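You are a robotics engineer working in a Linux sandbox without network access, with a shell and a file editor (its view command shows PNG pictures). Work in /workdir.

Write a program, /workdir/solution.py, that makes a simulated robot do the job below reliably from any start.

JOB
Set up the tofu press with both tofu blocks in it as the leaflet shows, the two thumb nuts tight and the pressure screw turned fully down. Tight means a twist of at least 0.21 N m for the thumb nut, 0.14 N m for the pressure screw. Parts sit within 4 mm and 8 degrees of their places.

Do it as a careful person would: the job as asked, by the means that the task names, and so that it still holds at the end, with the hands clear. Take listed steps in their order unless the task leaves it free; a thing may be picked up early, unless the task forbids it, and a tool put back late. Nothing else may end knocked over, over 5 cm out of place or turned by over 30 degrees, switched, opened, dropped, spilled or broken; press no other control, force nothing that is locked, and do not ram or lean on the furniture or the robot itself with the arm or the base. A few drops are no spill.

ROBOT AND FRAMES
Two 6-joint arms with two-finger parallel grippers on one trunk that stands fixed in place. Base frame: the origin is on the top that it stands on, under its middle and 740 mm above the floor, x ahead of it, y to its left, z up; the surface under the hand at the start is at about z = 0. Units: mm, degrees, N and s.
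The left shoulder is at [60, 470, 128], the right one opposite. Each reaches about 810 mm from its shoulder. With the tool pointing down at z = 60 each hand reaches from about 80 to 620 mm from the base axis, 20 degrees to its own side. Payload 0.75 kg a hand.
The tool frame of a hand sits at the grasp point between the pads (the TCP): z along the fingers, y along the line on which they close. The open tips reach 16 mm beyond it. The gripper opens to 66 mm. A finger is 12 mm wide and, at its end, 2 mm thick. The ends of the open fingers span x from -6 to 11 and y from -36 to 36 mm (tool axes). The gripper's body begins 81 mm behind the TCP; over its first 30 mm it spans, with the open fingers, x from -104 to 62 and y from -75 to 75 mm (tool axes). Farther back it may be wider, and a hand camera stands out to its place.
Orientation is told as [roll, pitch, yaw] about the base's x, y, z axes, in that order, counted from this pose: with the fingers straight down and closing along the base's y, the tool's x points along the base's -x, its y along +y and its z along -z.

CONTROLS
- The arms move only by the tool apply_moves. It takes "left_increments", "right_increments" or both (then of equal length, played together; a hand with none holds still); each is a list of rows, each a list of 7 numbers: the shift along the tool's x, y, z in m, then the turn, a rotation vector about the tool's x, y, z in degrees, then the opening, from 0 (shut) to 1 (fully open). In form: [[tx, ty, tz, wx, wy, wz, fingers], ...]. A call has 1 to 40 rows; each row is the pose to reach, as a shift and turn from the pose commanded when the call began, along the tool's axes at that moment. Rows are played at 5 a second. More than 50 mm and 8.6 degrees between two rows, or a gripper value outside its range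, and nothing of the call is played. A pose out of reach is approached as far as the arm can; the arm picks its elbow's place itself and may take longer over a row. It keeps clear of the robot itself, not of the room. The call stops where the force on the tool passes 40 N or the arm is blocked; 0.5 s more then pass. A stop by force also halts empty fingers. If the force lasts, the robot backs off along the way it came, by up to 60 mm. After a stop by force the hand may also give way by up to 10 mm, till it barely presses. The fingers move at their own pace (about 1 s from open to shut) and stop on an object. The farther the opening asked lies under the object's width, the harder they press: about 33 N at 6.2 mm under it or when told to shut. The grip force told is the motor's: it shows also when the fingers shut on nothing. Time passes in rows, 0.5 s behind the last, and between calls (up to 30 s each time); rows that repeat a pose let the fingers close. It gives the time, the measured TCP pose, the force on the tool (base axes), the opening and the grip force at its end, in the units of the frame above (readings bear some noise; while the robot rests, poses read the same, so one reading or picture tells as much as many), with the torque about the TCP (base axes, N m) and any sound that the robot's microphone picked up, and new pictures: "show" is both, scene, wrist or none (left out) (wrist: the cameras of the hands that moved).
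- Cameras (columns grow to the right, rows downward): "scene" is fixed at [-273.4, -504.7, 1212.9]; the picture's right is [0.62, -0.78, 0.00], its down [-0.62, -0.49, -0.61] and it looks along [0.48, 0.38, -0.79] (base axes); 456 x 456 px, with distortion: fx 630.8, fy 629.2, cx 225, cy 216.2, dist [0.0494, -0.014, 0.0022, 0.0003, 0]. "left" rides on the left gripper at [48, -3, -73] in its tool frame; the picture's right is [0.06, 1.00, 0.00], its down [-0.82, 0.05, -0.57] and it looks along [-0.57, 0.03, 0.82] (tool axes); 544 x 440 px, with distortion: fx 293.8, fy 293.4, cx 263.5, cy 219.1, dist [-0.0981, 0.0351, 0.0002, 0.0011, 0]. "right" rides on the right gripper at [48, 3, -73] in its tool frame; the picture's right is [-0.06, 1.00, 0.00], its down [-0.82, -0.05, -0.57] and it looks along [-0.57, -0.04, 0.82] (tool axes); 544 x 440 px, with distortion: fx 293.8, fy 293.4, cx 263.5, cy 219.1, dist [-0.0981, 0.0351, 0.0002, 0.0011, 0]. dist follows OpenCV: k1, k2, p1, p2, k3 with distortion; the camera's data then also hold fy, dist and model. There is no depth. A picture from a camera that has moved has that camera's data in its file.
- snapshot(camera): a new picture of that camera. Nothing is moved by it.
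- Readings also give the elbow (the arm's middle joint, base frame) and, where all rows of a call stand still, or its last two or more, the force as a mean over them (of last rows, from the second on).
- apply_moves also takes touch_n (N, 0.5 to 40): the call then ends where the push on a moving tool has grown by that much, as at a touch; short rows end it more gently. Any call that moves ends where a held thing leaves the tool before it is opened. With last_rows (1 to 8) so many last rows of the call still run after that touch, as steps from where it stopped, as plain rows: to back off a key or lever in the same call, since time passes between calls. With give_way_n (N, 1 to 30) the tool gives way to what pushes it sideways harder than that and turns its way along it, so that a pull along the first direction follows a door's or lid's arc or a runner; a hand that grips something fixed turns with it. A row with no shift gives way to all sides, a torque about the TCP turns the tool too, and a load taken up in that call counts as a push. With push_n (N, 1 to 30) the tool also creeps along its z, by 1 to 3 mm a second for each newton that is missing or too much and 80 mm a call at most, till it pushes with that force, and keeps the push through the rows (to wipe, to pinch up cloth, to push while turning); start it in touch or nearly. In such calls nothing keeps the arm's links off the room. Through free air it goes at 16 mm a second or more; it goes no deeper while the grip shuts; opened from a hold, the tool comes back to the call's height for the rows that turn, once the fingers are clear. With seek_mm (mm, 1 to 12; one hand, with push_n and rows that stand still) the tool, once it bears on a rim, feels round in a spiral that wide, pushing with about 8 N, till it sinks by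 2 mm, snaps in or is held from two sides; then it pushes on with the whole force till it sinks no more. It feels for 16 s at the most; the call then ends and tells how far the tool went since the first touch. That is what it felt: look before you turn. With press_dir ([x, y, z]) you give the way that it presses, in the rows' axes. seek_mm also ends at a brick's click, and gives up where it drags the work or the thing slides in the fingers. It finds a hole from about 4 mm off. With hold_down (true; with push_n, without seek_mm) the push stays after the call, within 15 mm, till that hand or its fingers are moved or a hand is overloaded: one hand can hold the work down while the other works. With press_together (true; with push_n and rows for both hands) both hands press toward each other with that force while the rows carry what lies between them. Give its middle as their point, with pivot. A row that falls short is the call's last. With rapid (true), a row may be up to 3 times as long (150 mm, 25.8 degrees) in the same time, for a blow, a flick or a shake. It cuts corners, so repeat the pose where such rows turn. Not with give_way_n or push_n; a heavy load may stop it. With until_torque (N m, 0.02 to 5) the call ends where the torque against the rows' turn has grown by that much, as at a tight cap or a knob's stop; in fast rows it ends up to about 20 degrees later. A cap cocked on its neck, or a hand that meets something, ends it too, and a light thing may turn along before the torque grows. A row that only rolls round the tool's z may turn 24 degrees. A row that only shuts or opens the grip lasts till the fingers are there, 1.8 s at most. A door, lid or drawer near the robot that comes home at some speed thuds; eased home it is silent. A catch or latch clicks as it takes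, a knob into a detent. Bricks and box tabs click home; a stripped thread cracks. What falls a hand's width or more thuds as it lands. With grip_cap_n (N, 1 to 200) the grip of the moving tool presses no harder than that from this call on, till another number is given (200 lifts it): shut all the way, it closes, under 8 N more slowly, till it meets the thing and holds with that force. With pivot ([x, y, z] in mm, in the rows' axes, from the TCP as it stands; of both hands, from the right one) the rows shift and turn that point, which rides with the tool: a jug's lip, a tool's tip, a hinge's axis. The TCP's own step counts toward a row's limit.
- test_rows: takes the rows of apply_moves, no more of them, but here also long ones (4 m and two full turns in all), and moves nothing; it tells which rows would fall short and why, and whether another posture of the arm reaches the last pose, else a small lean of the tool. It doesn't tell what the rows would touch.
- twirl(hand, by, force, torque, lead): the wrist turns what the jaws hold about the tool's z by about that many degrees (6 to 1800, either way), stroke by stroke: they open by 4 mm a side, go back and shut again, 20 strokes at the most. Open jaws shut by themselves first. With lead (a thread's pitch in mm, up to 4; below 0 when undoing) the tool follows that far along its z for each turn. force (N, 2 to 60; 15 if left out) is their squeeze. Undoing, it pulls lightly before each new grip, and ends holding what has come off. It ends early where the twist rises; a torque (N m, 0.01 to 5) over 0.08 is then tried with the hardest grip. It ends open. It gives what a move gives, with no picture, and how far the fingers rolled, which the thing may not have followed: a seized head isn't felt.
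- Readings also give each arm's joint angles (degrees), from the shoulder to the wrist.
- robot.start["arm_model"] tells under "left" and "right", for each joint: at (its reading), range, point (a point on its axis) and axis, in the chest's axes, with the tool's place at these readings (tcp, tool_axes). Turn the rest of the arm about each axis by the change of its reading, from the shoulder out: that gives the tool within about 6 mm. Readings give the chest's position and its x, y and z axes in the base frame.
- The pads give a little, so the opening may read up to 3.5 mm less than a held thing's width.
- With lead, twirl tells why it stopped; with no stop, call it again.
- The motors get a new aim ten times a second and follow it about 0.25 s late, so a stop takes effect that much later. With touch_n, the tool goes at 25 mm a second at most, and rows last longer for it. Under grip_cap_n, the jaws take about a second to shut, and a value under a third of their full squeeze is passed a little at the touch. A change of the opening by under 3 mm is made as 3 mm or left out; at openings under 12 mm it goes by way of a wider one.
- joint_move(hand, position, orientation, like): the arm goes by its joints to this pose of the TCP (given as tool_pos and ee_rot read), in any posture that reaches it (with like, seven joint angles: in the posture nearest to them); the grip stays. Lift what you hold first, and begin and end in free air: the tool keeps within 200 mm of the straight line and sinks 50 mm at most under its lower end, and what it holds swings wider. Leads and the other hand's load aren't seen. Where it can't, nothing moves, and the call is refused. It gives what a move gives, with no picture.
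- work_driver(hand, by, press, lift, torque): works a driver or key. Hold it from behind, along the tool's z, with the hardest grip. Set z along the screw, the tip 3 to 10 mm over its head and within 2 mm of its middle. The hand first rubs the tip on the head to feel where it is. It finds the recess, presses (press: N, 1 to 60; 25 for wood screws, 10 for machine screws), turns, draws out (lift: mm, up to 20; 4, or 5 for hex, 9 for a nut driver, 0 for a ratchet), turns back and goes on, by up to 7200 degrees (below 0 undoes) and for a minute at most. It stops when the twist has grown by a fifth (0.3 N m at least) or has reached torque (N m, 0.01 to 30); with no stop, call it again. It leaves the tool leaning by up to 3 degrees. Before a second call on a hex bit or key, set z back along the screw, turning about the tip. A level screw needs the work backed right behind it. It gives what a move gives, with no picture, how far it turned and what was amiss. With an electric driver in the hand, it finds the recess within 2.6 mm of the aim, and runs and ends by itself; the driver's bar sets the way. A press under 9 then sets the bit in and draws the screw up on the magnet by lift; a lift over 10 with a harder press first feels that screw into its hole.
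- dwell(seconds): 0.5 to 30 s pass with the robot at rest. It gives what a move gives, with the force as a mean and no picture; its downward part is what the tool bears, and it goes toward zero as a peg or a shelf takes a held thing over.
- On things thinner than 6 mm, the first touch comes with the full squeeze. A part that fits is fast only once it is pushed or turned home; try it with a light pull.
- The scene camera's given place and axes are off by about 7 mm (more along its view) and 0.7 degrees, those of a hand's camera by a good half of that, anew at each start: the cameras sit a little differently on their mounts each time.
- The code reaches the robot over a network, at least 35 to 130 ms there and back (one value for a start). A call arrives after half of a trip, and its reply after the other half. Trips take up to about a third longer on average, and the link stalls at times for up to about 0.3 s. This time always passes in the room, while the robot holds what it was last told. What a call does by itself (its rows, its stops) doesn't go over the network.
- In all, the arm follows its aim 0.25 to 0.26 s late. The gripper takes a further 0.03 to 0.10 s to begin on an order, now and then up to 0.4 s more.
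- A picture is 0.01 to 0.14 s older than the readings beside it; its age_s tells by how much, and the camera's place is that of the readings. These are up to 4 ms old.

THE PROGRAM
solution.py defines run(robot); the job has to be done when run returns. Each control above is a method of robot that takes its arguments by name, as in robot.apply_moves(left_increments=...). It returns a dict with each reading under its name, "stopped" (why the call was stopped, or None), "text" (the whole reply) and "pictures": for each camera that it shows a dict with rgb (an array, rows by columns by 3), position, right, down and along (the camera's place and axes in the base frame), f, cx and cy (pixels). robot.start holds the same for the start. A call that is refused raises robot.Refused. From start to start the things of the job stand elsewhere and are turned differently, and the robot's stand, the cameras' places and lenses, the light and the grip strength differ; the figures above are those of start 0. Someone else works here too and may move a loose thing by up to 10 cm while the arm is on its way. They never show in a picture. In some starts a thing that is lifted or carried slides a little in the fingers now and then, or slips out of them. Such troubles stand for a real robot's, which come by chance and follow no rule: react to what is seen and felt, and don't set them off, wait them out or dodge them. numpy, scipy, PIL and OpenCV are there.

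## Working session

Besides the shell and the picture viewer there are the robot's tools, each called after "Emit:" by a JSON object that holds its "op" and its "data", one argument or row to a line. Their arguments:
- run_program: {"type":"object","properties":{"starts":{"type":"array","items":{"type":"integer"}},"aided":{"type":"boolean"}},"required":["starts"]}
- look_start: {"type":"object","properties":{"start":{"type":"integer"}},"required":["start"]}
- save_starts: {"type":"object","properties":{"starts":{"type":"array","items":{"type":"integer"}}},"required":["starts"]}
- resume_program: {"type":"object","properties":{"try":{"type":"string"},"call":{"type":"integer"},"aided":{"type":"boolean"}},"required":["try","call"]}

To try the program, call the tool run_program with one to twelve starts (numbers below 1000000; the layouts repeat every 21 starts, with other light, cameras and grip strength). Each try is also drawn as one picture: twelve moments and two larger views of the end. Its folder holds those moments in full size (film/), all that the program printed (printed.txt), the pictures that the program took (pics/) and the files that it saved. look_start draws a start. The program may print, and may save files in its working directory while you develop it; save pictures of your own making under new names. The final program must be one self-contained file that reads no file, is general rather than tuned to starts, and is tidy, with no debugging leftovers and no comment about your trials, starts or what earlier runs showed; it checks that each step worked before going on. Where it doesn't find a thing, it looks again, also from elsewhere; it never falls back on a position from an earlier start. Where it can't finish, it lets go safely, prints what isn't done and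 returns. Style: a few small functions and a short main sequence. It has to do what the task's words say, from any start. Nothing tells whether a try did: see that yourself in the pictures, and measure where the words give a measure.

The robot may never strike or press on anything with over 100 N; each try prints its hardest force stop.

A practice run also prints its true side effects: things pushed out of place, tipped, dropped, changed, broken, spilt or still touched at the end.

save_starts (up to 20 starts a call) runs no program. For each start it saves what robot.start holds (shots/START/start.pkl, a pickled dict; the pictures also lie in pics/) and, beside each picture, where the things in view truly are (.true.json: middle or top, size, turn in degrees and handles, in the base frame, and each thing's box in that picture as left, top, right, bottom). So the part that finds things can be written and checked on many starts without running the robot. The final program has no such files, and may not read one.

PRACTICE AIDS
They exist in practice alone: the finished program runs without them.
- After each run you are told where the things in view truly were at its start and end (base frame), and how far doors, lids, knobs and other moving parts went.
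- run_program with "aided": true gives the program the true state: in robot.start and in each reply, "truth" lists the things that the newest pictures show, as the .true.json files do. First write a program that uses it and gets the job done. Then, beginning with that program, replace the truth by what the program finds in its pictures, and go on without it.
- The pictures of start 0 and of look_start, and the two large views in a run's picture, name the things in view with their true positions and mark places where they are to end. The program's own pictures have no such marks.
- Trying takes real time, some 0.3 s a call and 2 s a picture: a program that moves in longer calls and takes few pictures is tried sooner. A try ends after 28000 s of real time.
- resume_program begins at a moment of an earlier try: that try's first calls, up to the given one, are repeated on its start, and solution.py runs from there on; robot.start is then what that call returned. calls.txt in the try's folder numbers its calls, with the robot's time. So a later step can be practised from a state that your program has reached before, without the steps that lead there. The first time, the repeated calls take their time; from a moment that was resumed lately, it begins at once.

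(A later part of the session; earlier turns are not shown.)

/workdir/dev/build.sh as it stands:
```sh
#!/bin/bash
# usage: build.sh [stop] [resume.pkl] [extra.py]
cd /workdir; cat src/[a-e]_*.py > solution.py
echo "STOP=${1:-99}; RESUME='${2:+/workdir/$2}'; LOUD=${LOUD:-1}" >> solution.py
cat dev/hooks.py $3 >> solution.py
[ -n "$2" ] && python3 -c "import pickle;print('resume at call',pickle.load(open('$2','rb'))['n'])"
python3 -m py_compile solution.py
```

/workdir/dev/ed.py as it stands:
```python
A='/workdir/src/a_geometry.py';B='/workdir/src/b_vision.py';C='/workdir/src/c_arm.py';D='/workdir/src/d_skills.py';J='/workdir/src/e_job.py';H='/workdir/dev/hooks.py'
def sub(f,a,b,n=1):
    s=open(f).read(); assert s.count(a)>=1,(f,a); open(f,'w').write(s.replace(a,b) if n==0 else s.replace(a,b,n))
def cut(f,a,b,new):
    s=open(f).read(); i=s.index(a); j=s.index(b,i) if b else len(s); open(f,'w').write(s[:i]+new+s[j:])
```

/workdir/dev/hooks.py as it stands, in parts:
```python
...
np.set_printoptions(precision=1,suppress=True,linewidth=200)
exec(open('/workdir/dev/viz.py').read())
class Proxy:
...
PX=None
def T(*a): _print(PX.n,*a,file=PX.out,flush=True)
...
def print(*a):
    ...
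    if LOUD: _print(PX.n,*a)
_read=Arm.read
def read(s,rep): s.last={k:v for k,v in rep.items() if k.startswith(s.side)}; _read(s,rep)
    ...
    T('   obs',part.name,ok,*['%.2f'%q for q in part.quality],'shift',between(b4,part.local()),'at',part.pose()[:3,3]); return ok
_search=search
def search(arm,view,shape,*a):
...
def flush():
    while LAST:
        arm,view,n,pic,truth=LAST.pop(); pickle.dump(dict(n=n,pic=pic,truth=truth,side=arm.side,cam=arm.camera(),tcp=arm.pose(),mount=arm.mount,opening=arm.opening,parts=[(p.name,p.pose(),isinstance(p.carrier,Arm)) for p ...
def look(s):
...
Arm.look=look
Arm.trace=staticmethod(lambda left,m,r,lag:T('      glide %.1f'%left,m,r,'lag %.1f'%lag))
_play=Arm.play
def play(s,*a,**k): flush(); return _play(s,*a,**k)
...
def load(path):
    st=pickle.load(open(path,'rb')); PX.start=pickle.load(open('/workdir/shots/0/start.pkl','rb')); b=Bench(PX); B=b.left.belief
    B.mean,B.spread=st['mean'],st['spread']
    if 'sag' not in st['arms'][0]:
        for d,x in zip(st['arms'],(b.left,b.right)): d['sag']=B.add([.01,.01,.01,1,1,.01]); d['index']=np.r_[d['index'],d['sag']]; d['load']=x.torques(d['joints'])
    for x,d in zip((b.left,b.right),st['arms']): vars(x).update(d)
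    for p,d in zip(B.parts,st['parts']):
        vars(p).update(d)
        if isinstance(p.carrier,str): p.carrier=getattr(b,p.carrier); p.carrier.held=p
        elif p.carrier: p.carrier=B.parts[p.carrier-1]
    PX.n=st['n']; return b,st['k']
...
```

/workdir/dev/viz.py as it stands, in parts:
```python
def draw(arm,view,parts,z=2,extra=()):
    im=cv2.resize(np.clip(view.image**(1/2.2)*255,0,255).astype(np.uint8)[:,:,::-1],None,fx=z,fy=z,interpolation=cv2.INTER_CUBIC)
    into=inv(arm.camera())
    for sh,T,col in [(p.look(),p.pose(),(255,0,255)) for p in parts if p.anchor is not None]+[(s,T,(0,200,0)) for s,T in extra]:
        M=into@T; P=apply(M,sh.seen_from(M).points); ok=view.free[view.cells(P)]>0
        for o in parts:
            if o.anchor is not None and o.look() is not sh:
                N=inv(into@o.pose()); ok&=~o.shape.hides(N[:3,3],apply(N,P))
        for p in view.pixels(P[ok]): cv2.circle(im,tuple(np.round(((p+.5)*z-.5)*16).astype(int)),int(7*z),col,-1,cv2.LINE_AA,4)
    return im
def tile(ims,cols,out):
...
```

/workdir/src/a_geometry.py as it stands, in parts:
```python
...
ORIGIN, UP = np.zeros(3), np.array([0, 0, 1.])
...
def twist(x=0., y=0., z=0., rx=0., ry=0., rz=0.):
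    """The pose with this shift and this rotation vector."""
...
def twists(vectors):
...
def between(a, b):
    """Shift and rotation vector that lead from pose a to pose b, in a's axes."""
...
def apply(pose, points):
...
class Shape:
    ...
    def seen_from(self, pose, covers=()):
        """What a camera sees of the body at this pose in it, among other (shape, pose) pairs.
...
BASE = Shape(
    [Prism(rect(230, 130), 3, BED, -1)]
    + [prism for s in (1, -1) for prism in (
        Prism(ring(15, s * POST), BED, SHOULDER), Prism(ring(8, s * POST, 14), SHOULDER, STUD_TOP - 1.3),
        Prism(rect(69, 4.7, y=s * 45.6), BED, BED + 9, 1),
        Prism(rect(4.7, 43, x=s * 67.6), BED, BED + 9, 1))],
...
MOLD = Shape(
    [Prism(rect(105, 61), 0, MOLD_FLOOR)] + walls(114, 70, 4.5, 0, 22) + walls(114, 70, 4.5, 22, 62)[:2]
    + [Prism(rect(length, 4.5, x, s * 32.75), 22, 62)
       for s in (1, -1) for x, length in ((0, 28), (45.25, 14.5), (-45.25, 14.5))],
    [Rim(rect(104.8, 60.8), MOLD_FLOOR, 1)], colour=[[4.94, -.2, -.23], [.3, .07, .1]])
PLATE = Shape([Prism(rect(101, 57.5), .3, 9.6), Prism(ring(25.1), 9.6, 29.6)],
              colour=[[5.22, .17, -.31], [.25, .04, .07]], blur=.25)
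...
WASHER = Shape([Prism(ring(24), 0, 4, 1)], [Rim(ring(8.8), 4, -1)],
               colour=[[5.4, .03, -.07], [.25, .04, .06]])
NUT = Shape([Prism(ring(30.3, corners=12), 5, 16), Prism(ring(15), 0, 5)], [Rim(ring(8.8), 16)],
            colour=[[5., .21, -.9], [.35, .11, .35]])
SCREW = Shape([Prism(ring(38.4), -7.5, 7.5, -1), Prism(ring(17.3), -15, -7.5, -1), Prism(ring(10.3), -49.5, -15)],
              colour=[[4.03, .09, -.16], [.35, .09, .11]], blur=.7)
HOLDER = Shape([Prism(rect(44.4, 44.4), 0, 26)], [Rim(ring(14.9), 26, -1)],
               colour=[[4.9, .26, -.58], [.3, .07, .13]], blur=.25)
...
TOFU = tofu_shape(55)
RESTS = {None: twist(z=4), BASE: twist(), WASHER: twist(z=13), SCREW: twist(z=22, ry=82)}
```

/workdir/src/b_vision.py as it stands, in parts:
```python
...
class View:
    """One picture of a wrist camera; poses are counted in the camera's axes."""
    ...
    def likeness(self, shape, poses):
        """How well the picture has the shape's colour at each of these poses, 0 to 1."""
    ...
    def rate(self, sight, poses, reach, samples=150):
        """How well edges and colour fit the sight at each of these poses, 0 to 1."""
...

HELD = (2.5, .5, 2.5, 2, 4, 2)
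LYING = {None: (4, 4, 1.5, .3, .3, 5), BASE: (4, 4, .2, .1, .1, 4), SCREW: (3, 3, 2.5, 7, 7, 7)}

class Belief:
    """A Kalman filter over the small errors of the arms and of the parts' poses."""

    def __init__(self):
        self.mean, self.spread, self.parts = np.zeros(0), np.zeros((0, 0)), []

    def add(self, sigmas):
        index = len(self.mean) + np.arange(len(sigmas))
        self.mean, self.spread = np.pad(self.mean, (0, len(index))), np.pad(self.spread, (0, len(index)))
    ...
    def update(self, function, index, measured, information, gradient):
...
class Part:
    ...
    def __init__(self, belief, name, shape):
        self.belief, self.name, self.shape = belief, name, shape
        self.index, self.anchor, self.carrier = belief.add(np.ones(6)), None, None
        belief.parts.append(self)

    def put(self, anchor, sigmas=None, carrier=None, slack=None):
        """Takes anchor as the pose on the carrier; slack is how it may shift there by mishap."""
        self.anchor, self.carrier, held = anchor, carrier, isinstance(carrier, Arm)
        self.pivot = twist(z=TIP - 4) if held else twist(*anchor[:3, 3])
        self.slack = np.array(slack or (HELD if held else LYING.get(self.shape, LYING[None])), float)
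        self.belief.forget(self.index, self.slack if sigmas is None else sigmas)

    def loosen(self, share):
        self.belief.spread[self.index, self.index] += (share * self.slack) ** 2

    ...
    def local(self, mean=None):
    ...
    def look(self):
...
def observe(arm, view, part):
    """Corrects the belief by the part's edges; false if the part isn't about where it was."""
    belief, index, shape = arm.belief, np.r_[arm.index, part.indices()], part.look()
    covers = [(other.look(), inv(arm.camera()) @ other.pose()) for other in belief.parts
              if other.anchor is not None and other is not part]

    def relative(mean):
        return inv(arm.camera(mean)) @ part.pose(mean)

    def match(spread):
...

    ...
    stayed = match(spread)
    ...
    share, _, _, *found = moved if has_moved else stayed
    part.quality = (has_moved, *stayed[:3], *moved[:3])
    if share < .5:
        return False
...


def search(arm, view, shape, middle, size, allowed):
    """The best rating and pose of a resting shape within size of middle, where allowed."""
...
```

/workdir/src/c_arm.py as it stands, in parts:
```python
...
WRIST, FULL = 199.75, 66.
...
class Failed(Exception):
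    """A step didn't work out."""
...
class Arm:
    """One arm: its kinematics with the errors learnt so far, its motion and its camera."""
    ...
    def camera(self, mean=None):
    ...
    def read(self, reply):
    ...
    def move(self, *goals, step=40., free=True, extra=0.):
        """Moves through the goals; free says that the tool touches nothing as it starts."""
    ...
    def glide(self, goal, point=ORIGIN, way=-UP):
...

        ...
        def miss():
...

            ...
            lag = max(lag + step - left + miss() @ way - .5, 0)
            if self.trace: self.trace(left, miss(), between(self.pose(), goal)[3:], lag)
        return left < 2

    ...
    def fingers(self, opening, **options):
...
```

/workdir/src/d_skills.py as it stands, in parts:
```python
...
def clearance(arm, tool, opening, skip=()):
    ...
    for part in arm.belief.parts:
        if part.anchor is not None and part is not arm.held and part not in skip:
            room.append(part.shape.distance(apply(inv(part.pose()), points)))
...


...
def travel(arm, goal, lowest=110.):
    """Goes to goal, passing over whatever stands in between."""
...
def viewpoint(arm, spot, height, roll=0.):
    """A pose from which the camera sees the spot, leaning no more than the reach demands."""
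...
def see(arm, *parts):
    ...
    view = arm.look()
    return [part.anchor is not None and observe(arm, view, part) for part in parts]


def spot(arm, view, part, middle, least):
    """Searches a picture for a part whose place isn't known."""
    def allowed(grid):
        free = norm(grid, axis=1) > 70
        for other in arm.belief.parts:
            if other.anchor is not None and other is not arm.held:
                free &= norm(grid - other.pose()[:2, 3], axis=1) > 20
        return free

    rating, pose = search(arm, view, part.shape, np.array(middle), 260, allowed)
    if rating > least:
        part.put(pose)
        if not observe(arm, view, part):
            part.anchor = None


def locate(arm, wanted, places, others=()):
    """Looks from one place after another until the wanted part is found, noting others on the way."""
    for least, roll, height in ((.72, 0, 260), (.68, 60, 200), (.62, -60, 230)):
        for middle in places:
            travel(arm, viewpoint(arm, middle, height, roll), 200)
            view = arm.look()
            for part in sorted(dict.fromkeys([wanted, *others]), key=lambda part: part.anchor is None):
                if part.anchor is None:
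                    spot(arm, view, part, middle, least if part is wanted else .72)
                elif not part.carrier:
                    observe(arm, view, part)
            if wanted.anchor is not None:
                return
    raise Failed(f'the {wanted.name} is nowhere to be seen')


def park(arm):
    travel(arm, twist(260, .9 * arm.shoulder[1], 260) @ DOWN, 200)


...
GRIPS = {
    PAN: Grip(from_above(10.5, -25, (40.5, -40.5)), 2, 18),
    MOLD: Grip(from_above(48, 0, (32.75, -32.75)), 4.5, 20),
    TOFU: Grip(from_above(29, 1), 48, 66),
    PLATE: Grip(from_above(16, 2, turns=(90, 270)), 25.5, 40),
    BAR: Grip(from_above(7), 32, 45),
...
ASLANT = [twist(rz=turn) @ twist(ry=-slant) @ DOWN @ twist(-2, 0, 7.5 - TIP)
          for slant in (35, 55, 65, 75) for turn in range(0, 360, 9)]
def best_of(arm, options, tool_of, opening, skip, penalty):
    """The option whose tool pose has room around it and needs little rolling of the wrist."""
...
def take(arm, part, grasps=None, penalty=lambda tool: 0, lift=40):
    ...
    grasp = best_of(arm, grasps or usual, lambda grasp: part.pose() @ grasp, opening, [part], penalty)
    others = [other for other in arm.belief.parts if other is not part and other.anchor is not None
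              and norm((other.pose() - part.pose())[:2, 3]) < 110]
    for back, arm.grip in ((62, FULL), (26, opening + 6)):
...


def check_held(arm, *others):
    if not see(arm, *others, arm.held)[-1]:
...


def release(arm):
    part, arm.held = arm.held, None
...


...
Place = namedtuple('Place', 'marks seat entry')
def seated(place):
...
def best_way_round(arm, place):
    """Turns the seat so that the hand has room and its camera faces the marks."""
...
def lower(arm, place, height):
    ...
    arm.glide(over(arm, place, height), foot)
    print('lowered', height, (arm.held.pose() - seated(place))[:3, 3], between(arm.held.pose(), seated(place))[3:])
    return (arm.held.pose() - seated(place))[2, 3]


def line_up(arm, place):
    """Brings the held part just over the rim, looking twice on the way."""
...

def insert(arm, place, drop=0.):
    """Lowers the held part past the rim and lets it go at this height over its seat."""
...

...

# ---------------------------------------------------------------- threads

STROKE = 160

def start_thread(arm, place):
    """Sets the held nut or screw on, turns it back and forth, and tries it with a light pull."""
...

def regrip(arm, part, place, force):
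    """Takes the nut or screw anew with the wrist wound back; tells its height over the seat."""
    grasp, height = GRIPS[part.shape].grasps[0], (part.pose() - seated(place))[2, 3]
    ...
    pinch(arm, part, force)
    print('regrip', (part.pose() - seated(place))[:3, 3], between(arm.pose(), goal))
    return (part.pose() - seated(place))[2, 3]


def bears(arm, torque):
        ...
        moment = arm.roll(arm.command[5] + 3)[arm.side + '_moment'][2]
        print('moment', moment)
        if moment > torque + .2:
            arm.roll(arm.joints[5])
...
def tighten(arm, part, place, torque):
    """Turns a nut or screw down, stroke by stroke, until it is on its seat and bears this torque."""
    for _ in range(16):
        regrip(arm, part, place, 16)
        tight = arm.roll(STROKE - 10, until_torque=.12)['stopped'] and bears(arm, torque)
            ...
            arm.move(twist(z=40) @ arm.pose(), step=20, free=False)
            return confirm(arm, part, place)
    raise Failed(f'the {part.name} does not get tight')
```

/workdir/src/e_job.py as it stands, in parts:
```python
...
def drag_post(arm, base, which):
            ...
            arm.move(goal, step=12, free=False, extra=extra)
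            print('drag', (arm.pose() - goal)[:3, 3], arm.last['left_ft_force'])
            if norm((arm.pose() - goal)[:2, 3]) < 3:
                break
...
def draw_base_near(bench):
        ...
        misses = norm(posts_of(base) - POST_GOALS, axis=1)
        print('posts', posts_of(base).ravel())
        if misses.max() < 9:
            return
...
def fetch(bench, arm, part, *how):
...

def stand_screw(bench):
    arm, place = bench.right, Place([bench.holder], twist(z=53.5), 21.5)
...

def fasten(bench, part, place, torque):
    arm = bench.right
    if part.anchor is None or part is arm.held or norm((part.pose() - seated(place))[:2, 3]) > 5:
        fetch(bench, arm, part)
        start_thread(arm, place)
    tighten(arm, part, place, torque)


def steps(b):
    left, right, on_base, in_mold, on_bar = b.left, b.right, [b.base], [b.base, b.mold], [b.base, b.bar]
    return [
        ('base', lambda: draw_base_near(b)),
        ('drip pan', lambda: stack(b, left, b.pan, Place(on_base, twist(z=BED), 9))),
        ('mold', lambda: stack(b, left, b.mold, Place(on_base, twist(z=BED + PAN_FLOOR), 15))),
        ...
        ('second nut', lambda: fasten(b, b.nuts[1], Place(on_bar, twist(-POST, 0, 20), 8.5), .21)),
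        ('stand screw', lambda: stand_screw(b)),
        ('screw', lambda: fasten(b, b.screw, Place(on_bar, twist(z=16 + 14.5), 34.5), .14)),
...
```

Emit:
{"op": "resume_program", "data": {
  "try": "021_start1",
  "call": 494,
  "aided": true
}}

```text
start 1: the program ran to its end; ended at 787 s after 49 calls; force stops 0; side effects: none; picture: runs/035_start1/film.png
truly, at the start (base frame, mm): tofu press base middle [340.0, 75.0, 71.0], turned -12.0 degrees; drip pan middle [263.0, 399.0, 14.0], turned -94.0 degrees; tofu mold middle [366.0, 416.0, 35.0], turned -94.0 degrees; tofu block middle [355.0, 303.0, 24.0], turned 139.0 degrees; tofu block middle [458.0, 341.0, 24.0], turned -94.0 degrees; pressing plate middle [250.0, -147.0, 19.0], turned -78.0 degrees; cross bar middle [326.0, -201.0, 12.0], turned -89.0 degrees; nylon washer middle [423.0, -129.0, 15.0], turned -89.0 degrees; nylon washer middle [424.0, -189.0, 15.0], turned -89.0 degrees; thumb nut middle [377.0, -181.0, 12.0], turned 116.0 degrees; thumb nut middle [275.0, -237.0, 12.0], turned 100.0 degrees; pressure screw middle [386.0, -313.0, 24.0], turned -99.0 degrees; beige prep tray middle [359.0, -200.0, 15.0], turned -89.0 degrees; blue prep tray middle [358.0, 383.0, 6.0], turned -94.0 degrees; tofu press leaflet middle [643.0, 184.0, 133.0], turned -88.0 degrees
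truly, at the end (base frame, mm): tofu press base middle [234.0, -8.0, 71.0], turned 0.0 degrees; drip pan middle [235.0, -8.0, 32.0], turned 0.0 degrees; tofu mold middle [238.0, -9.0, 57.0], turned 0.0 degrees; tofu block middle [264.0, -9.0, 54.0], turned 179.0 degrees; tofu block middle [211.0, -9.0, 54.0], turned 0.0 degrees; pressing plate middle [239.0, -8.0, 89.0], turned 0.0 degrees; cross bar middle [235.0, -7.0, 120.0], turned -180.0 degrees; nylon washer middle [326.0, -8.0, 130.0], turned -53.0 degrees; nylon washer middle [143.0, -8.0, 130.0], turned -31.0 degrees; thumb nut middle [326.0, -8.0, 140.0], turned 111.0 degrees; thumb nut middle [275.0, -237.0, 12.0], turned 100.0 degrees; pressure screw middle [235.0, -7.0, 143.0], turned 158.0 degrees; blue prep tray middle [358.0, 383.0, 6.0], turned -94.0 degrees; napkin middle [322.0, 614.0, 17.0], its own corners [[263.0, 677.0, 1.0], [244.0, 537.0, 1.0], [401.0, 548.0, 1.0], [384.0, 694.0, 1.0]], 25% lying open; beige prep tray middle [359.0, -200.0, 15.0], turned -89.0 degrees
494 == end
514 taken [(' screw', [388.0, -314.0, 61.0], -8.0, 90)]
522 lowered 30 [-0.2 -0.8 28.5] [ 0.1 -0.2 -0.2]
524 lined [(' screw', [234.0, -7.0, 162.0], 158.0, 2)]
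524 [[ -0.    0.    1. ]
 [234.6 -10.  182.9]]
527 lowered 18 [ 0.8 -1.  17.7] [ 0.2  0.5 -0.1]
528 18 [(' screw', [235.0, -8.0, 151.0], 158.0, 2)]
530 lowered 12 [ 0.6 -0.5 11.6] [-0.  -0.8 -0. ]
531 12 [(' screw', [235.0, -7.0, 145.0], 158.0, 3)]
533 lowered 5 [ 0.6 -0.5 11.1] [-0.5 -0.8  0.1]
534 5 [(' screw', [235.0, -7.0, 144.0], 158.0, 3)]
535 pull [0.5 0.4 3. ]
536 pulled [(' screw', [235.0, -7.0, 147.0], 158.0, 2)]
540 released [(' screw', [235.0, -7.0, 143.0], 158.0, 0)]
543 clear [(' screw', [235.0, -7.0, 143.0], 158.0, 0)]
```

```bash
cd /workdir; cat > dev/e11.py <<'E'
def tr(msg):
    print(msg,[(u['name'][-6:],u['centre'],u['yaw'],u['tilt']) for u in PX.truth if u['name'] in('pressure screw','pressing plate','tofu block')])
_see=see
def see(arm,*p):
    r=_see(arm,*p); tr(''); return r
def after(b):
    arm=b.right; s=b.screw
    place=Place([b.base,b.bar],twist(z=16 + 25.5),24)
    travel(arm,seated(place)@twist(z=60,rz=60)@GRIPS[SCREW].grasps[0])
    tighten(arm,s,place,.14)
E
LOUD=1 dev/build.sh 10 runs/035_start1/ck61.pkl dev/e11.py
```

```text
resume at call 543
```

Emit:
{"op": "resume_program", "data": {
  "try": "035_start1",
  "call": 543,
  "aided": true
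}}

```text
start 1: the program ran to its end; ended at 928 s after 94 calls; force stops 0; side effects: none; picture: runs/036_start1/film.png
truly, at the start (base frame, mm): tofu press base middle [340.0, 75.0, 71.0], turned -12.0 degrees; drip pan middle [263.0, 399.0, 14.0], turned -94.0 degrees; tofu mold middle [366.0, 416.0, 35.0], turned -94.0 degrees; tofu block middle [355.0, 303.0, 24.0], turned 139.0 degrees; tofu block middle [458.0, 341.0, 24.0], turned -94.0 degrees; pressing plate middle [250.0, -147.0, 19.0], turned -78.0 degrees; cross bar middle [326.0, -201.0, 12.0], turned -89.0 degrees; nylon washer middle [423.0, -129.0, 15.0], turned -89.0 degrees; nylon washer middle [424.0, -189.0, 15.0], turned -89.0 degrees; thumb nut middle [377.0, -181.0, 12.0], turned 116.0 degrees; thumb nut middle [275.0, -237.0, 12.0], turned 100.0 degrees; pressure screw middle [386.0, -313.0, 24.0], turned -99.0 degrees; beige prep tray middle [359.0, -200.0, 15.0], turned -89.0 degrees; blue prep tray middle [358.0, 383.0, 6.0], turned -94.0 degrees; tofu press leaflet middle [643.0, 184.0, 133.0], turned -88.0 degrees
truly, at the end (base frame, mm): tofu press base middle [234.0, -8.0, 71.0], turned 0.0 degrees; drip pan middle [235.0, -8.0, 32.0], turned 0.0 degrees; tofu mold middle [238.0, -9.0, 57.0], turned 0.0 degrees; tofu block middle [264.0, -9.0, 54.0], turned 179.0 degrees; tofu block middle [211.0, -9.0, 54.0], turned 0.0 degrees; pressing plate middle [239.0, -9.0, 89.0], turned 0.0 degrees; cross bar middle [235.0, -8.0, 120.0], turned -179.0 degrees; nylon washer middle [326.0, -8.0, 130.0], turned -53.0 degrees; nylon washer middle [143.0, -8.0, 130.0], turned -31.0 degrees; thumb nut middle [326.0, -8.0, 140.0], turned 111.0 degrees; thumb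 nut middle [275.0, -237.0, 12.0], turned 100.0 degrees; pressure screw middle [235.0, -8.0, 133.0], turned 161.0 degrees; blue prep tray middle [358.0, 383.0, 6.0], turned -94.0 degrees; napkin middle [322.0, 614.0, 17.0], its own corners [[263.0, 677.0, 1.0], [244.0, 537.0, 1.0], [401.0, 548.0, 1.0], [384.0, 694.0, 1.0]], 25% lying open; beige prep tray middle [359.0, -200.0, 15.0], turned -89.0 degrees
543 == end
547  [(' block', [264.0, -9.0, 54.0], 179.0, 0), (' block', [211.0, -9.0, 54.0], 0.0, 0), (' plate', [239.0, -8.0, 89.0], 0.0, 0), (' screw', [235.0, -7.0, 143.0], 158.0, 0)]
555 regrip [ 0.1  0.2 10.5] [-0.5 -1.1 -0.3 -1.   0.   0.2]
560  [(' block', [264.0, -9.0, 54.0], 179.0, 0), (' block', [211.0, -9.0, 54.0], 0.0, 0), (' plate', [239.0, -8.0, 89.0], 0.0, 0), (' screw', [235.0, -7.0, 142.0], -152.0, 0)]
567 regrip [0.1 0.3 9.2] [ 0.7 -0.6 -2.4  0.2  0.3  0.1]
572  [(' block', [264.0, -9.0, 54.0], 179.0, 0), (' block', [211.0, -9.0, 54.0], 0.0, 0), (' plate', [239.0, -9.0, 89.0], 0.0, 0), (' screw', [235.0, -7.0, 140.0], -101.0, 0)]
580 regrip [0.1 0.2 7.8] [ 0.7 -0.8 -3.3 -0.2  0.7  0.3]
585  [(' block', [264.0, -9.0, 54.0], 179.0, 0), (' block', [211.0, -9.0, 54.0], 0.0, 0), (' plate', [239.0, -9.0, 89.0], 0.0, 0), (' screw', [235.0, -7.0, 139.0], -49.0, 0)]
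591 regrip [0.  0.2 6.4] [ 0.6 -0.3 -0.3  0.3  0.2 -0. ]
596  [(' block', [264.0, -9.0, 54.0], 179.0, 0), (' block', [211.0, -9.0, 54.0], 0.0, 0), (' plate', [239.0, -9.0, 89.0], 0.0, 0), (' screw', [235.0, -8.0, 138.0], 1.0, 0)]
603 regrip [0.1 0.2 5.1] [ 0.5 -0.6 -0.1 -0.8  0.2 -0. ]
608  [(' block', [264.0, -9.0, 54.0], 179.0, 0), (' block', [211.0, -9.0, 54.0], 0.0, 0), (' plate', [239.0, -9.0, 89.0], 0.0, 0), (' screw', [235.0, -8.0, 136.0], 52.0, 0)]
615 regrip [0.2 0.2 3.9] [ 0.8  0.1 -0.2  0.5  0.  -0.4]
620  [(' block', [264.0, -9.0, 54.0], 179.0, 0), (' block', [211.0, -9.0, 54.0], 0.0, 0), (' plate', [239.0, -9.0, 89.0], 0.0, 0), (' screw', [235.0, -8.0, 135.0], 104.0, 0)]
629 regrip [0.1 0.1 2.4] [-0.4 -0.5  1.  -0.7  0.1 -0.2]
632 moment 0.36
637  [(' block', [264.0, -9.0, 54.0], 179.0, 0), (' block', [211.0, -9.0, 54.0], 0.0, 0), (' plate', [239.0, -9.0, 89.0], 0.0, 0), (' screw', [235.0, -8.0, 133.0], 161.0, 0)]
637 pressure screw off [-0.8 -0.7 -0.  -0.   0.  -0. ]
```

```bash
cd /workdir; python3 - <<'E'
exec(open('dev/ed.py').read())
# ---- rests
cut(A,"RESTS = {None",None,'''
# A way to lie on the bench: the pose, its turns about the vertical, and how uncertain it is.
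Rest = namedtuple('Rest', 'pose turns slack', defaults=[range(0, 180, 6), (4, 4, 1.5, .3, .3, 5)])
RESTS = {
    BASE: [Rest(twist(), slack=(4, 4, .2, .1, .1, 4))],
    WASHER: [Rest(twist(z=13), [0]), Rest(twist(z=3), [0])],
    NUT: [Rest(twist(z=4), range(0, 30, 8))],
    SCREW: [Rest(twist(z=23, ry=82), range(0, 360, 12), (3, 3, 2.5, 7, 7, 7)),
            Rest(twist(z=54), [0], (4, 4, 2.5, 1, 1, 1))]}

''')
cut(B,"HELD = (2.5","class Belief","HELD, LYING = (2.5, .5, 2.5, 2, 4, 2), (4, 4, 1.5, .3, .3, 5)\n\n\n")
sub(B,"np.array(slack or (HELD if held else LYING.get(self.shape, LYING[None])), float)","np.array(slack or (HELD if held else LYING), float)")
sub(B,"""    def loosen(self""","""    @property
    def known(self):
        return self.anchor is not None and (not isinstance(self.carrier, Part) or self.carrier.known)

    def loosen(self""")
sub(B,"""for other in belief.parts
              if other.anchor is not None and other is not part]""","""for other in belief.parts
              if other.known and other is not part]""")
sub(B,"    part.quality = (has_moved, *stayed[:3], *moved[:3])\n","")
cut(B,"def search(",None,'''def search(arm, view, shape, rest, middle, allowed):
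    """The best rating and pose of a shape that rests in this way around middle, where allowed."""
    into, step = inv(arm.camera()), max(2.5, shape.radius / 9)
    grid = np.array(list(product(np.arange(-260, 260, step), repeat=2))) + middle
    near = into @ twists(np.c_[grid, np.zeros((len(grid), 4))]) @ rest.pose
    grid = grid[allowed(grid) & (view.likeness(shape, near) > .22)]
    reach = int(step * view.focal[0] / norm(apply(into, np.r_[middle, 0])) * .6 + .5)
    seeds = []
    for turn in rest.turns:
        poses = np.tile(twist(rz=turn) @ rest.pose, (len(grid), 1, 1))
        poses[:, :2, 3] += grid
        poses = into @ poses
        poses = poses[view.likeness(shape, poses) > .3]
        if len(poses):
            ratings = view.rate(shape.seen_from(poses[len(poses) // 2]), poses, min(reach, 8), 60)
            seeds += [(ratings[k], poses[k]) for k in np.argsort(-ratings)[:200 // len(rest.turns)]]
    picks = []
    for _, pose in sorted(seeds, key=lambda seed: -seed[0]):
        if all(norm(between(pose, other)) > 4 * step for other in picks) and len(picks) < 8:
            picks.append(pose)
    spread = np.diag(np.square(rest.slack)) * (step / 5) ** 2
    rating, pose = max((view.polish(shape, pose, spread) for pose in picks),
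                       key=lambda found: found[0], default=(0, np.eye(4)))
    return rating, inv(into) @ pose, rest.slack
''')
sub(C,"            if self.trace: self.trace(left, miss(), between(self.pose(), goal)[3:], lag)\n","")
sub(D,"if part.anchor is not None and part is not arm.held and part not in skip:","if part.known and part is not arm.held and part not in skip:")
sub(D,"return [part.anchor is not None and observe","return [part.known and observe")
cut(D,"def spot(","def park(",'''def spot(arm, view, part, middle, least):
    """Searches a picture for a part whose place isn't known."""
    def allowed(grid):
        free = norm(grid, axis=1) > 70
        for other in arm.belief.parts:
            if other.known and other is not arm.held and {part.shape, other.shape} != {SCREW, HOLDER}:
                free &= (norm(grid - other.pose()[:2, 3], axis=1) > 20) | (part.shape is BASE)
        return free

    rating, pose, slack = max((search(arm, view, part.shape, rest, middle, allowed)
                               for rest in RESTS.get(part.shape, [Rest(twist(z=4))])), key=lambda found: found[0])
    if rating > least:
        part.put(pose, slack=slack)
        if not observe(arm, view, part):
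            part.anchor = None


def locate(arm, wanted, places, others=()):
    """Looks from one place after another until the wanted part is found, noting others on the way."""
    for least, roll, height in ((.72, 0, 260), (.68, 60, 200), (.62, -60, 230)):
        for middle in [*wanted.lost_at, *places]:
            travel(arm, viewpoint(arm, middle, height, roll), 200)
            view = arm.look()
            for part in sorted(dict.fromkeys([wanted, *others]), key=lambda part: not part.known):
                if part.anchor is None:
                    spot(arm, view, part, middle, least if part is wanted else .72)
                elif not part.carrier:
                    observe(arm, view, part)
            if wanted.known:
                return
    raise Failed(f'the {wanted.name} is nowhere to be seen')


''')
sub(B,"self.index, self.anchor, self.carrier = belief.add(np.ones(6)), None, None","self.index, self.anchor, self.carrier, self.lost_at = belief.add(np.ones(6)), None, None, []")
sub(B,"""    def loosen(self""","""    def lose(self):
        self.lost_at, self.anchor, self.carrier = [self.pose()[:2, 3]], None, None

    def loosen(self""")
sub(D,"if other is not part and other.anchor is not None\n","if other is not part and other.known\n")
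sub(D,"""            part.anchor = None
            raise Failed(f'the {part.name} is no longer there')""","""            part.lose()
            raise Failed(f'the {part.name} is no longer there')""")
cut(D,"def check_held","def release",'''def check_held(arm, *marks):
    """Looks at the held part, and at the marks of the place that it goes to."""
    *shown, held = see(arm, *marks, arm.held)
    if not held:
        raise Failed(f'the {arm.held.name} is not seen in the fingers')
    if marks and not any(shown):
        raise Failed(f'the {marks[-1].name} is not where it was')


''')
sub(D,"    print('lowered', height, (arm.held.pose() - seated(place))[:3, 3], between(arm.held.pose(), seated(place))[3:])\n","")
cut(D,"def insert(","# ---------------------------------------------------------------- threads",'''def attempts(arm, place):
    """Lines the held part up again and again, feeling around its place after the first tries."""
    place = best_way_round(arm, place)
    for aside in ((0, 0), (0, 0), (1.5, 0), (-1.5, 0), (0, 1.5), (0, -1.5)):
        aimed = place._replace(seat=place.seat @ twist(*aside))
        line_up(arm, aimed)
        yield place, aimed
        arm.move(twist(z=20) @ arm.pose(), free=False)
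    raise Failed(f'the {arm.held.name} does not go in')


def insert(arm, place, drop=0.):
    """Lowers the held part past the rim and lets it go at this height over its seat."""
    for place, aimed in attempts(arm, place):
        if lower(arm, aimed, place.entry - 6) < place.entry - 2.5:
            lower(arm, place, drop)
            release(arm)
            arm.move(arm.pose() @ twist(z=-45), step=20, free=False)
            return place


def offset(arm, part, place):
    """Looks how far the part is off its seat."""
    place.marks[0].loosen(.2)
    part.put(place.seat, (1.5, 1.5, .7, .3, .3, 1.5), place.marks[-1], (3, 3, 3, 3, 3, 3))
    arm.fingers(FULL)
    for back in (0, 50):
        if back:
            arm.move(arm.pose() @ twist(z=-back))
        if see(arm, *place.marks, part)[-1]:
            return between(seated(place), part.pose())
    part.lose()
    raise Failed(f'the {part.name} is not in its place')


def confirm(arm, part, place, within=3., height=3.5):
    off = offset(arm, part, place)
    if norm(off[:2]) > within or abs(off[2]) > height or norm(off[3:5]) > 3:
        raise Failed(f'the {part.name} does not sit right')
    part.slack = np.array([1, 1, .1, .1, .1, 1]) * (1.5 if part.shape in (MOLD, TOFU, PLATE) else .3)


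''')
cut(D,"def start_thread","def regrip",'''def start_nut(arm, place):
    """Sets the held nut on its stud, turns it, and lets go once it withstands a light pull."""
    for place, aimed in attempts(arm, place):
        lower(arm, aimed, place.entry - 7)
        arm.roll(STROKE, until_torque=.15)
        before = arm.pose()
        arm.move(twist(z=7) @ before, free=False)
        if (arm.pose() - before)[2, 3] < 3:
            arm.move(before, free=False)
            release(arm)
            arm.move(twist(z=25) @ arm.pose(), free=False)
            return


''')
sub(D,"""    print('regrip', (part.pose() - seated(place))[:3, 3], between(arm.pose(), goal))
    return (part.pose() - seated(place))[2, 3]
""","")
sub(D,"back; tells its height over the seat.","back.")
sub(D,"        print('moment', moment)\n","")
sub(D,"""    for _ in range(16):
        regrip""","""    grasps, _, opening = GRIPS[part.shape]
    above = seated(place) @ twist(z=(part.pose() - seated(place))[2, 3] + 30)
    travel(arm, above @ best_of(arm, grasps, lambda grasp: above @ grasp, opening, [part], lambda tool: 0))
    for _ in range(16):
        regrip""")
sub(D,"return confirm(arm, part, place)\n    raise","return confirm(arm, part, place, height=1.5)\n    raise")
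sub(J,"            print('drag', (arm.pose() - goal)[:3, 3], arm.last['left_ft_force'])\n","")
sub(J,"        print('posts', posts_of(base).ravel())\n","")
sub(J,"    if part.anchor is None:\n        locate","    if not part.known:\n        locate")
cut(J,"def stand_screw","def steps",'''def fasten(bench, part, place, torque):
    arm = bench.right
    if not part.known or part is arm.held or norm((part.pose() - seated(place))[:2, 3]) > 5:
        if part.shape is NUT:
            fetch(bench, arm, part)
            start_nut(arm, place)
        else:
            fetch(bench, arm, part, ASLANT, lambda tool: 8 * abs(tool[2, 1]) - 8 * tool[2, 2])
            insert(arm, place, 8)
    tighten(arm, part, place, torque)


''')
cut(J,"        ('stand screw'","    ]\n","        ('pressure screw', lambda: fasten(b, b.screw, Place(on_bar, twist(z=41.5), 24), .14)),\n")
sub(J,"        part.anchor = None\n\n\ndef manage","        part.lose()\n\n\ndef manage")
# ---- hooks
cut(H,"_read=Arm.read","_search=search",'''Q=[]
_polish=View.polish; _fit=View.fit
def polish(*a): r=_polish(*a); Q.append('r%.2f'%r[0]); return r
def fit(*a): r=_fit(*a); Q.append('s%.2f/%d'%(r[3],len(a[1][0]))); return r
View.polish=polish; View.fit=fit
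_observe=observe
def observe(arm,view,part):
    Q.clear(); b4=part.local(); ok=_observe(arm,view,part)
    if ok or Q!=['r0.18']*2: T('   obs',part.name,ok,*Q,'shift',between(b4,part.local()),'at',part.pose()[:3,3])
    return ok
_lower=lower
def lower(arm,place,h):
    r=_lower(arm,place,h); T('>> lowered',arm.held.name,h,(arm.held.pose()-seated(place))[:3,3],between(arm.held.pose(),seated(place))[3:]); return r
_offset=offset
def offset(arm,part,place):
    r=_offset(arm,part,place); T('>> off',part.name,r); return r
_regrip=regrip
def regrip(arm,part,place,*a):
    r=_regrip(arm,part,place,*a); T('>> regrip',(part.pose()-seated(place))[:3,3]); return r
_posts=posts_of
def posts_of(b): r=_posts(b); T('   posts',r.ravel()); return r
_glide=Arm.glide
def glide(s,goal,point=ORIGIN,way=-UP):
    r=_glide(s,goal,point,way); T('   glide',r,apply(goal,point)-apply(s.pose(),point),between(s.pose(),goal)[3:]); return r
Arm.glide=glide
''')
sub(H,"""Arm.trace=staticmethod(lambda left,m,r,lag:T('      glide %.1f'%left,m,r,'lag %.1f'%lag))\n""","")
sub(H,"if p.anchor is not None]),open","if p.known]),open")
sub(H,"        vars(p).update(d)\n","        vars(p).update(d)\n")
sub('dev/viz.py',"p.anchor is not None","p.known",0); sub('dev/viz.py',"o.anchor is not None","o.known",0)
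E
cat > dev/end.py <<'E'
# summary of runs: failures and final offsets (from last truths)
import sys,glob,pickle,numpy as np,re
for d in sorted(sum((glob.glob('/workdir/runs/%s_start*'%a) for a in sys.argv[1:]),[]),key=lambda d:(d[14:17],int(d.split('start')[1]))):
    L=open(d+'/trace.txt').read().split('\n'); steps=[l for l in L if '== step' in l]
    print('#',d[14:],'calls',L[-2].split()[0],'last',steps[-1].split('step')[1] if steps else '')
    for l in L:
        if '>>' in l and not re.search('>> (==|lowered|off|regrip)',l): print('    ',l.replace('>> ','')[:150])
E
LOUD=0 dev/build.sh
```

```text
(no output)
```

Emit:
{"op": "run_program", "data": {
  "starts": [0,1,2,3],
  "aided": true
}}

```text
start 0: the program ran to its end; ended at 210 s after 153 calls; force stops 0; side effects: none; picture: runs/037_start0/film.png
truly, at the start (base frame, mm): tofu press base middle [290.0, 47.0, 71.0], turned -14.0 degrees; drip pan middle [257.0, 359.0, 14.0], turned 81.0 degrees; tofu mold middle [366.0, 327.0, 35.0], turned -90.0 degrees; tofu block middle [461.0, 372.0, 24.0], turned -90.0 degrees; tofu block middle [471.0, 295.0, 24.0], turned -139.0 degrees; pressing plate middle [263.0, -250.0, 19.0], turned -90.0 degrees; cross bar middle [333.0, -250.0, 12.0], turned -90.0 degrees; nylon washer middle [431.0, -180.0, 15.0], turned -90.0 degrees; nylon washer middle [431.0, -240.0, 15.0], turned -90.0 degrees; thumb nut middle [497.0, -170.0, 12.0], turned 57.0 degrees; thumb nut middle [385.0, -218.0, 12.0], turned 11.0 degrees; pressure screw middle [513.0, -337.0, 24.0], turned 29.0 degrees; blue prep tray middle [358.0, 317.0, 6.0], turned -90.0 degrees; beige prep tray middle [366.0, -250.0, 15.0], turned -90.0 degrees; tofu press leaflet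 middle [641.0, -15.0, 133.0], turned -91.0 degrees; napkin middle [322.0, 564.0, 17.0], its own corners [[263.0, 627.0, 1.0], [244.0, 487.0, 1.0], [401.0, 498.0, 1.0], [384.0, 644.0, 1.0]], 25% lying open
truly, at the end (base frame, mm): tofu press base middle [240.0, -8.0, 71.0], turned 0.0 degrees; drip pan middle [240.0, -9.0, 32.0], turned 0.0 degrees; tofu mold middle [240.0, -9.0, 57.0], turned -1.0 degrees; tofu block middle [461.0, 372.0, 24.0], turned -90.0 degrees; tofu block middle [471.0, 295.0, 24.0], turned -139.0 degrees; pressing plate middle [263.0, -250.0, 19.0], turned -90.0 degrees; cross bar middle [333.0, -250.0, 12.0], turned -90.0 degrees; nylon washer middle [431.0, -180.0, 15.0], turned -90.0 degrees; nylon washer middle [431.0, -240.0, 15.0], turned -90.0 degrees; thumb nut middle [497.0, -170.0, 12.0], turned 57.0 degrees; thumb nut middle [385.0, -218.0, 12.0], turned 11.0 degrees; pressure screw middle [513.0, -337.0, 24.0], turned 29.0 degrees; blue prep tray middle [358.0, 317.0, 6.0], turned -90.0 degrees; beige prep tray middle [366.0, -250.0, 15.0], turned -90.0 degrees; napkin middle [322.0, 564.0, 17.0], its own corners [[263.0, 627.0, 1.0], [244.0, 487.0, 1.0], [401.0, 498.0, 1.0], [384.0, 644.0, 1.0]], 25% lying open; tofu press leaflet middle [641.0, -15.0, 133.0], turned -91.0 degrees

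start 1: the program ran to its end; ended at 256 s after 201 calls; force stops 0; side effects: none; picture: runs/037_start1/film.png
truly, at the start (base frame, mm): tofu press base middle [340.0, 75.0, 71.0], turned -12.0 degrees; drip pan middle [263.0, 399.0, 14.0], turned -94.0 degrees; tofu mold middle [366.0, 416.0, 35.0], turned -94.0 degrees; tofu block middle [355.0, 303.0, 24.0], turned 139.0 degrees; tofu block middle [458.0, 341.0, 24.0], turned -94.0 degrees; pressing plate middle [250.0, -147.0, 19.0], turned -78.0 degrees; cross bar middle [326.0, -201.0, 12.0], turned -89.0 degrees; nylon washer middle [423.0, -129.0, 15.0], turned -89.0 degrees; nylon washer middle [424.0, -189.0, 15.0], turned -89.0 degrees; thumb nut middle [377.0, -181.0, 12.0], turned 116.0 degrees; thumb nut middle [275.0, -237.0, 12.0], turned 100.0 degrees; pressure screw middle [386.0, -313.0, 24.0], turned -99.0 degrees; beige prep tray middle [359.0, -200.0, 15.0], turned -89.0 degrees; blue prep tray middle [358.0, 383.0, 6.0], turned -94.0 degrees; tofu press leaflet middle [643.0, 184.0, 133.0], turned -88.0 degrees
truly, at the end (base frame, mm): tofu press base middle [242.0, -8.0, 71.0], turned 2.0 degrees; drip pan middle [242.0, -8.0, 32.0], turned 2.0 degrees; tofu mold middle [242.0, -8.0, 57.0], turned 2.0 degrees; tofu block middle [355.0, 303.0, 24.0], turned 139.0 degrees; tofu block middle [458.0, 341.0, 24.0], turned -94.0 degrees; pressing plate middle [250.0, -147.0, 19.0], turned -78.0 degrees; cross bar middle [326.0, -201.0, 12.0], turned -89.0 degrees; nylon washer middle [423.0, -129.0, 15.0], turned -89.0 degrees; nylon washer middle [424.0, -189.0, 15.0], turned -89.0 degrees; thumb nut middle [377.0, -181.0, 12.0], turned 116.0 degrees; thumb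 nut middle [275.0, -237.0, 12.0], turned 100.0 degrees; pressure screw middle [386.0, -313.0, 24.0], turned -99.0 degrees; blue prep tray middle [358.0, 383.0, 6.0], turned -94.0 degrees; tofu press leaflet middle [643.0, 184.0, 133.0], turned -88.0 degrees; napkin middle [322.0, 614.0, 17.0], its own corners [[263.0, 677.0, 1.0], [244.0, 537.0, 1.0], [401.0, 548.0, 1.0], [384.0, 694.0, 1.0]], 25% lying open; beige prep tray middle [359.0, -200.0, 15.0], turned -89.0 degrees

start 2: the program ran to its end; ended at 243 s after 178 calls; force stops 0; side effects: none; picture: runs/037_start2/film.png
truly, at the start (base frame, mm): tofu press base middle [315.0, -2.0, 71.0], turned -175.0 degrees; drip pan middle [248.0, 300.0, 14.0], turned -82.0 degrees; tofu mold middle [360.0, 274.0, 35.0], turned 103.0 degrees; tofu block middle [419.0, 397.0, 24.0], turned 7.0 degrees; tofu block middle [450.0, 283.0, 24.0], turned -82.0 degrees; pressing plate middle [258.0, -239.0, 19.0], turned -93.0 degrees; cross bar middle [328.0, -243.0, 12.0], turned -93.0 degrees; nylon washer middle [429.0, -178.0, 15.0], turned -93.0 degrees; nylon washer middle [426.0, -237.0, 15.0], turned -93.0 degrees; thumb nut middle [417.0, -348.0, 12.0], turned -172.0 degrees; thumb nut middle [479.0, -240.0, 12.0], turned -93.0 degrees; pressure screw middle [472.0, -305.0, 24.0], turned -136.0 degrees; beige prep tray middle [361.0, -244.0, 15.0], turned -93.0 degrees; blue prep tray middle [343.0, 303.0, 6.0], turned -82.0 degrees; tofu press leaflet middle [650.0, 92.0, 133.0], turned -90.0 degrees
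truly, at the end (base frame, mm): tofu press base middle [245.0, -9.0, 71.0], turned -179.0 degrees; drip pan middle [244.0, -10.0, 32.0], turned 1.0 degrees; tofu mold middle [244.0, -9.0, 57.0], turned -179.0 degrees; tofu block middle [419.0, 397.0, 24.0], turned 7.0 degrees; tofu block middle [450.0, 283.0, 24.0], turned -82.0 degrees; pressing plate middle [258.0, -239.0, 19.0], turned -93.0 degrees; cross bar middle [328.0, -243.0, 12.0], turned -93.0 degrees; nylon washer middle [429.0, -178.0, 15.0], turned -93.0 degrees; thumb nut middle [417.0, -348.0, 12.0], turned -172.0 degrees; pressure screw middle [472.0, -305.0, 24.0], turned -136.0 degrees; blue prep tray middle [343.0, 303.0, 6.0], turned -82.0 degrees; napkin middle [322.0, 564.0, 17.0], its own corners [[263.0, 627.0, 1.0], [244.0, 487.0, 1.0], [401.0, 498.0, 1.0], [384.0, 644.0, 1.0]], 25% lying open; beige prep tray middle [361.0, -244.0, 15.0], turned -93.0 degrees; tofu press leaflet middle [650.0, 92.0, 133.0], turned -90.0 degrees

start 3: the program ran to its end; ended at 267 s after 205 calls; force stops 0; side effects: none; picture: runs/037_start3/film.png
truly, at the start (base frame, mm): tofu press base middle [328.0, 19.0, 71.0], turned 115.0 degrees; drip pan middle [268.0, 310.0, 14.0], turned 89.0 degrees; tofu mold middle [374.0, 310.0, 35.0], turned -90.0 degrees; tofu block middle [469.0, 355.0, 24.0], turned -90.0 degrees; tofu block middle [438.0, 216.0, 24.0], turned -90.0 degrees; pressing plate middle [257.0, -286.0, 19.0], turned -93.0 degrees; cross bar middle [327.0, -290.0, 12.0], turned -93.0 degrees; nylon washer middle [429.0, -225.0, 15.0], turned -93.0 degrees; nylon washer middle [426.0, -285.0, 15.0], turned -93.0 degrees; thumb nut middle [497.0, -213.0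, 12.0], turned 131.0 degrees; thumb nut middle [483.0, -382.0, 12.0], turned -6.0 degrees; pressure screw middle [517.0, -275.0, 20.0], turned -176.0 degrees; blue prep tray middle [366.0, 300.0, 6.0], turned -90.0 degrees; beige prep tray middle [360.0, -292.0, 15.0], turned -93.0 degrees; tofu press leaflet middle [648.0, -24.0, 133.0], turned -90.0 degrees
truly, at the end (base frame, mm): tofu press base middle [241.0, -5.0, 71.0], turned 177.0 degrees; drip pan middle [240.0, -6.0, 32.0], turned 177.0 degrees; tofu mold middle [241.0, -7.0, 57.0], turned -3.0 degrees; tofu block middle [469.0, 355.0, 24.0], turned -90.0 degrees; tofu block middle [438.0, 216.0, 24.0], turned -90.0 degrees; pressing plate middle [257.0, -286.0, 19.0], turned -93.0 degrees; cross bar middle [327.0, -290.0, 12.0], turned -93.0 degrees; nylon washer middle [429.0, -225.0, 15.0], turned -93.0 degrees; nylon washer middle [426.0, -285.0, 15.0], turned -93.0 degrees; thumb nut middle [497.0, -213.0, 12.0], turned 131.0 degrees; thumb nut middle [483.0, -382.0, 12.0], turned -6.0 degrees; pressure screw middle [517.0, -275.0, 20.0], turned -176.0 degrees; blue prep tray middle [366.0, 300.0, 6.0], turned -90.0 degrees; napkin middle [322.0, 514.0, 17.0], its own corners [[263.0, 577.0, 1.0], [244.0, 437.0, 1.0], [401.0, 448.0, 1.0], [384.0, 594.0, 1.0]], 25% lying open; beige prep tray middle [360.0, -292.0, 15.0], turned -93.0 degrees; tofu press leaflet middle [648.0, -24.0, 133.0], turned -90.0 degrees
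```

```bash
cd /workdir; python3 dev/end.py $(ls runs | tail -1 | cut -c1-3)
```

```text
# 037_start0 calls 153 last  3 first tofu block
     129 first tofu block: the left arm refused to move: 1.0909090909090908 is not a number from 0 to 1
     136 first tofu block: the left arm refused to move: 1.0909090909090908 is not a number from 0 to 1
     143 first tofu block: the left arm refused to move: 1.0909090909090908 is not a number from 0 to 1
     150 first tofu block: the left arm refused to move: 1.0909090909090908 is not a number from 0 to 1
# 037_start1 calls 201 last  3 first tofu block
     124 mold: the base is not where it was
     136 mold: the base is not where it was
     147 mold: the base is not where it was
     177 first tofu block: the left arm refused to move: 1.0909090909090908 is not a number from 0 to 1
     184 first tofu block: the left arm refused to move: 1.0909090909090908 is not a number from 0 to 1
     191 first tofu block: the left arm refused to move: 1.0909090909090908 is not a number from 0 to 1
     198 first tofu block: the left arm refused to move: 1.0909090909090908 is not a number from 0 to 1
# 037_start2 calls 178 last  3 first tofu block
     23 base: the left arm refused to move: row 1 steps farther than a row can; nothing moved
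     154 first tofu block: the left arm refused to move: 1.0909090909090908 is not a number from 0 to 1
     161 first tofu block: the left arm refused to move: 1.0909090909090908 is not a number from 0 to 1
     168 first tofu block: the left arm refused to move: 1.0909090909090908 is not a number from 0 to 1
     175 first tofu block: the left arm refused to move: 1.0909090909090908 is not a number from 0 to 1
# 037_start3 calls 205 last  3 first tofu block
     111 mold: the base is not where it was
     135 mold: the mold does not sit right
     181 first tofu block: the left arm refused to move: 1.0909090909090908 is not a number from 0 to 1
     188 first tofu block: the left arm refused to move: 1.0909090909090908 is not a number from 0 to 1
     195 first tofu block: the left arm refused to move: 1.0909090909090908 is not a number from 0 to 1
     202 first tofu block: the left arm refused to move: 1.0909090909090908 is not a number from 0 to 1
```

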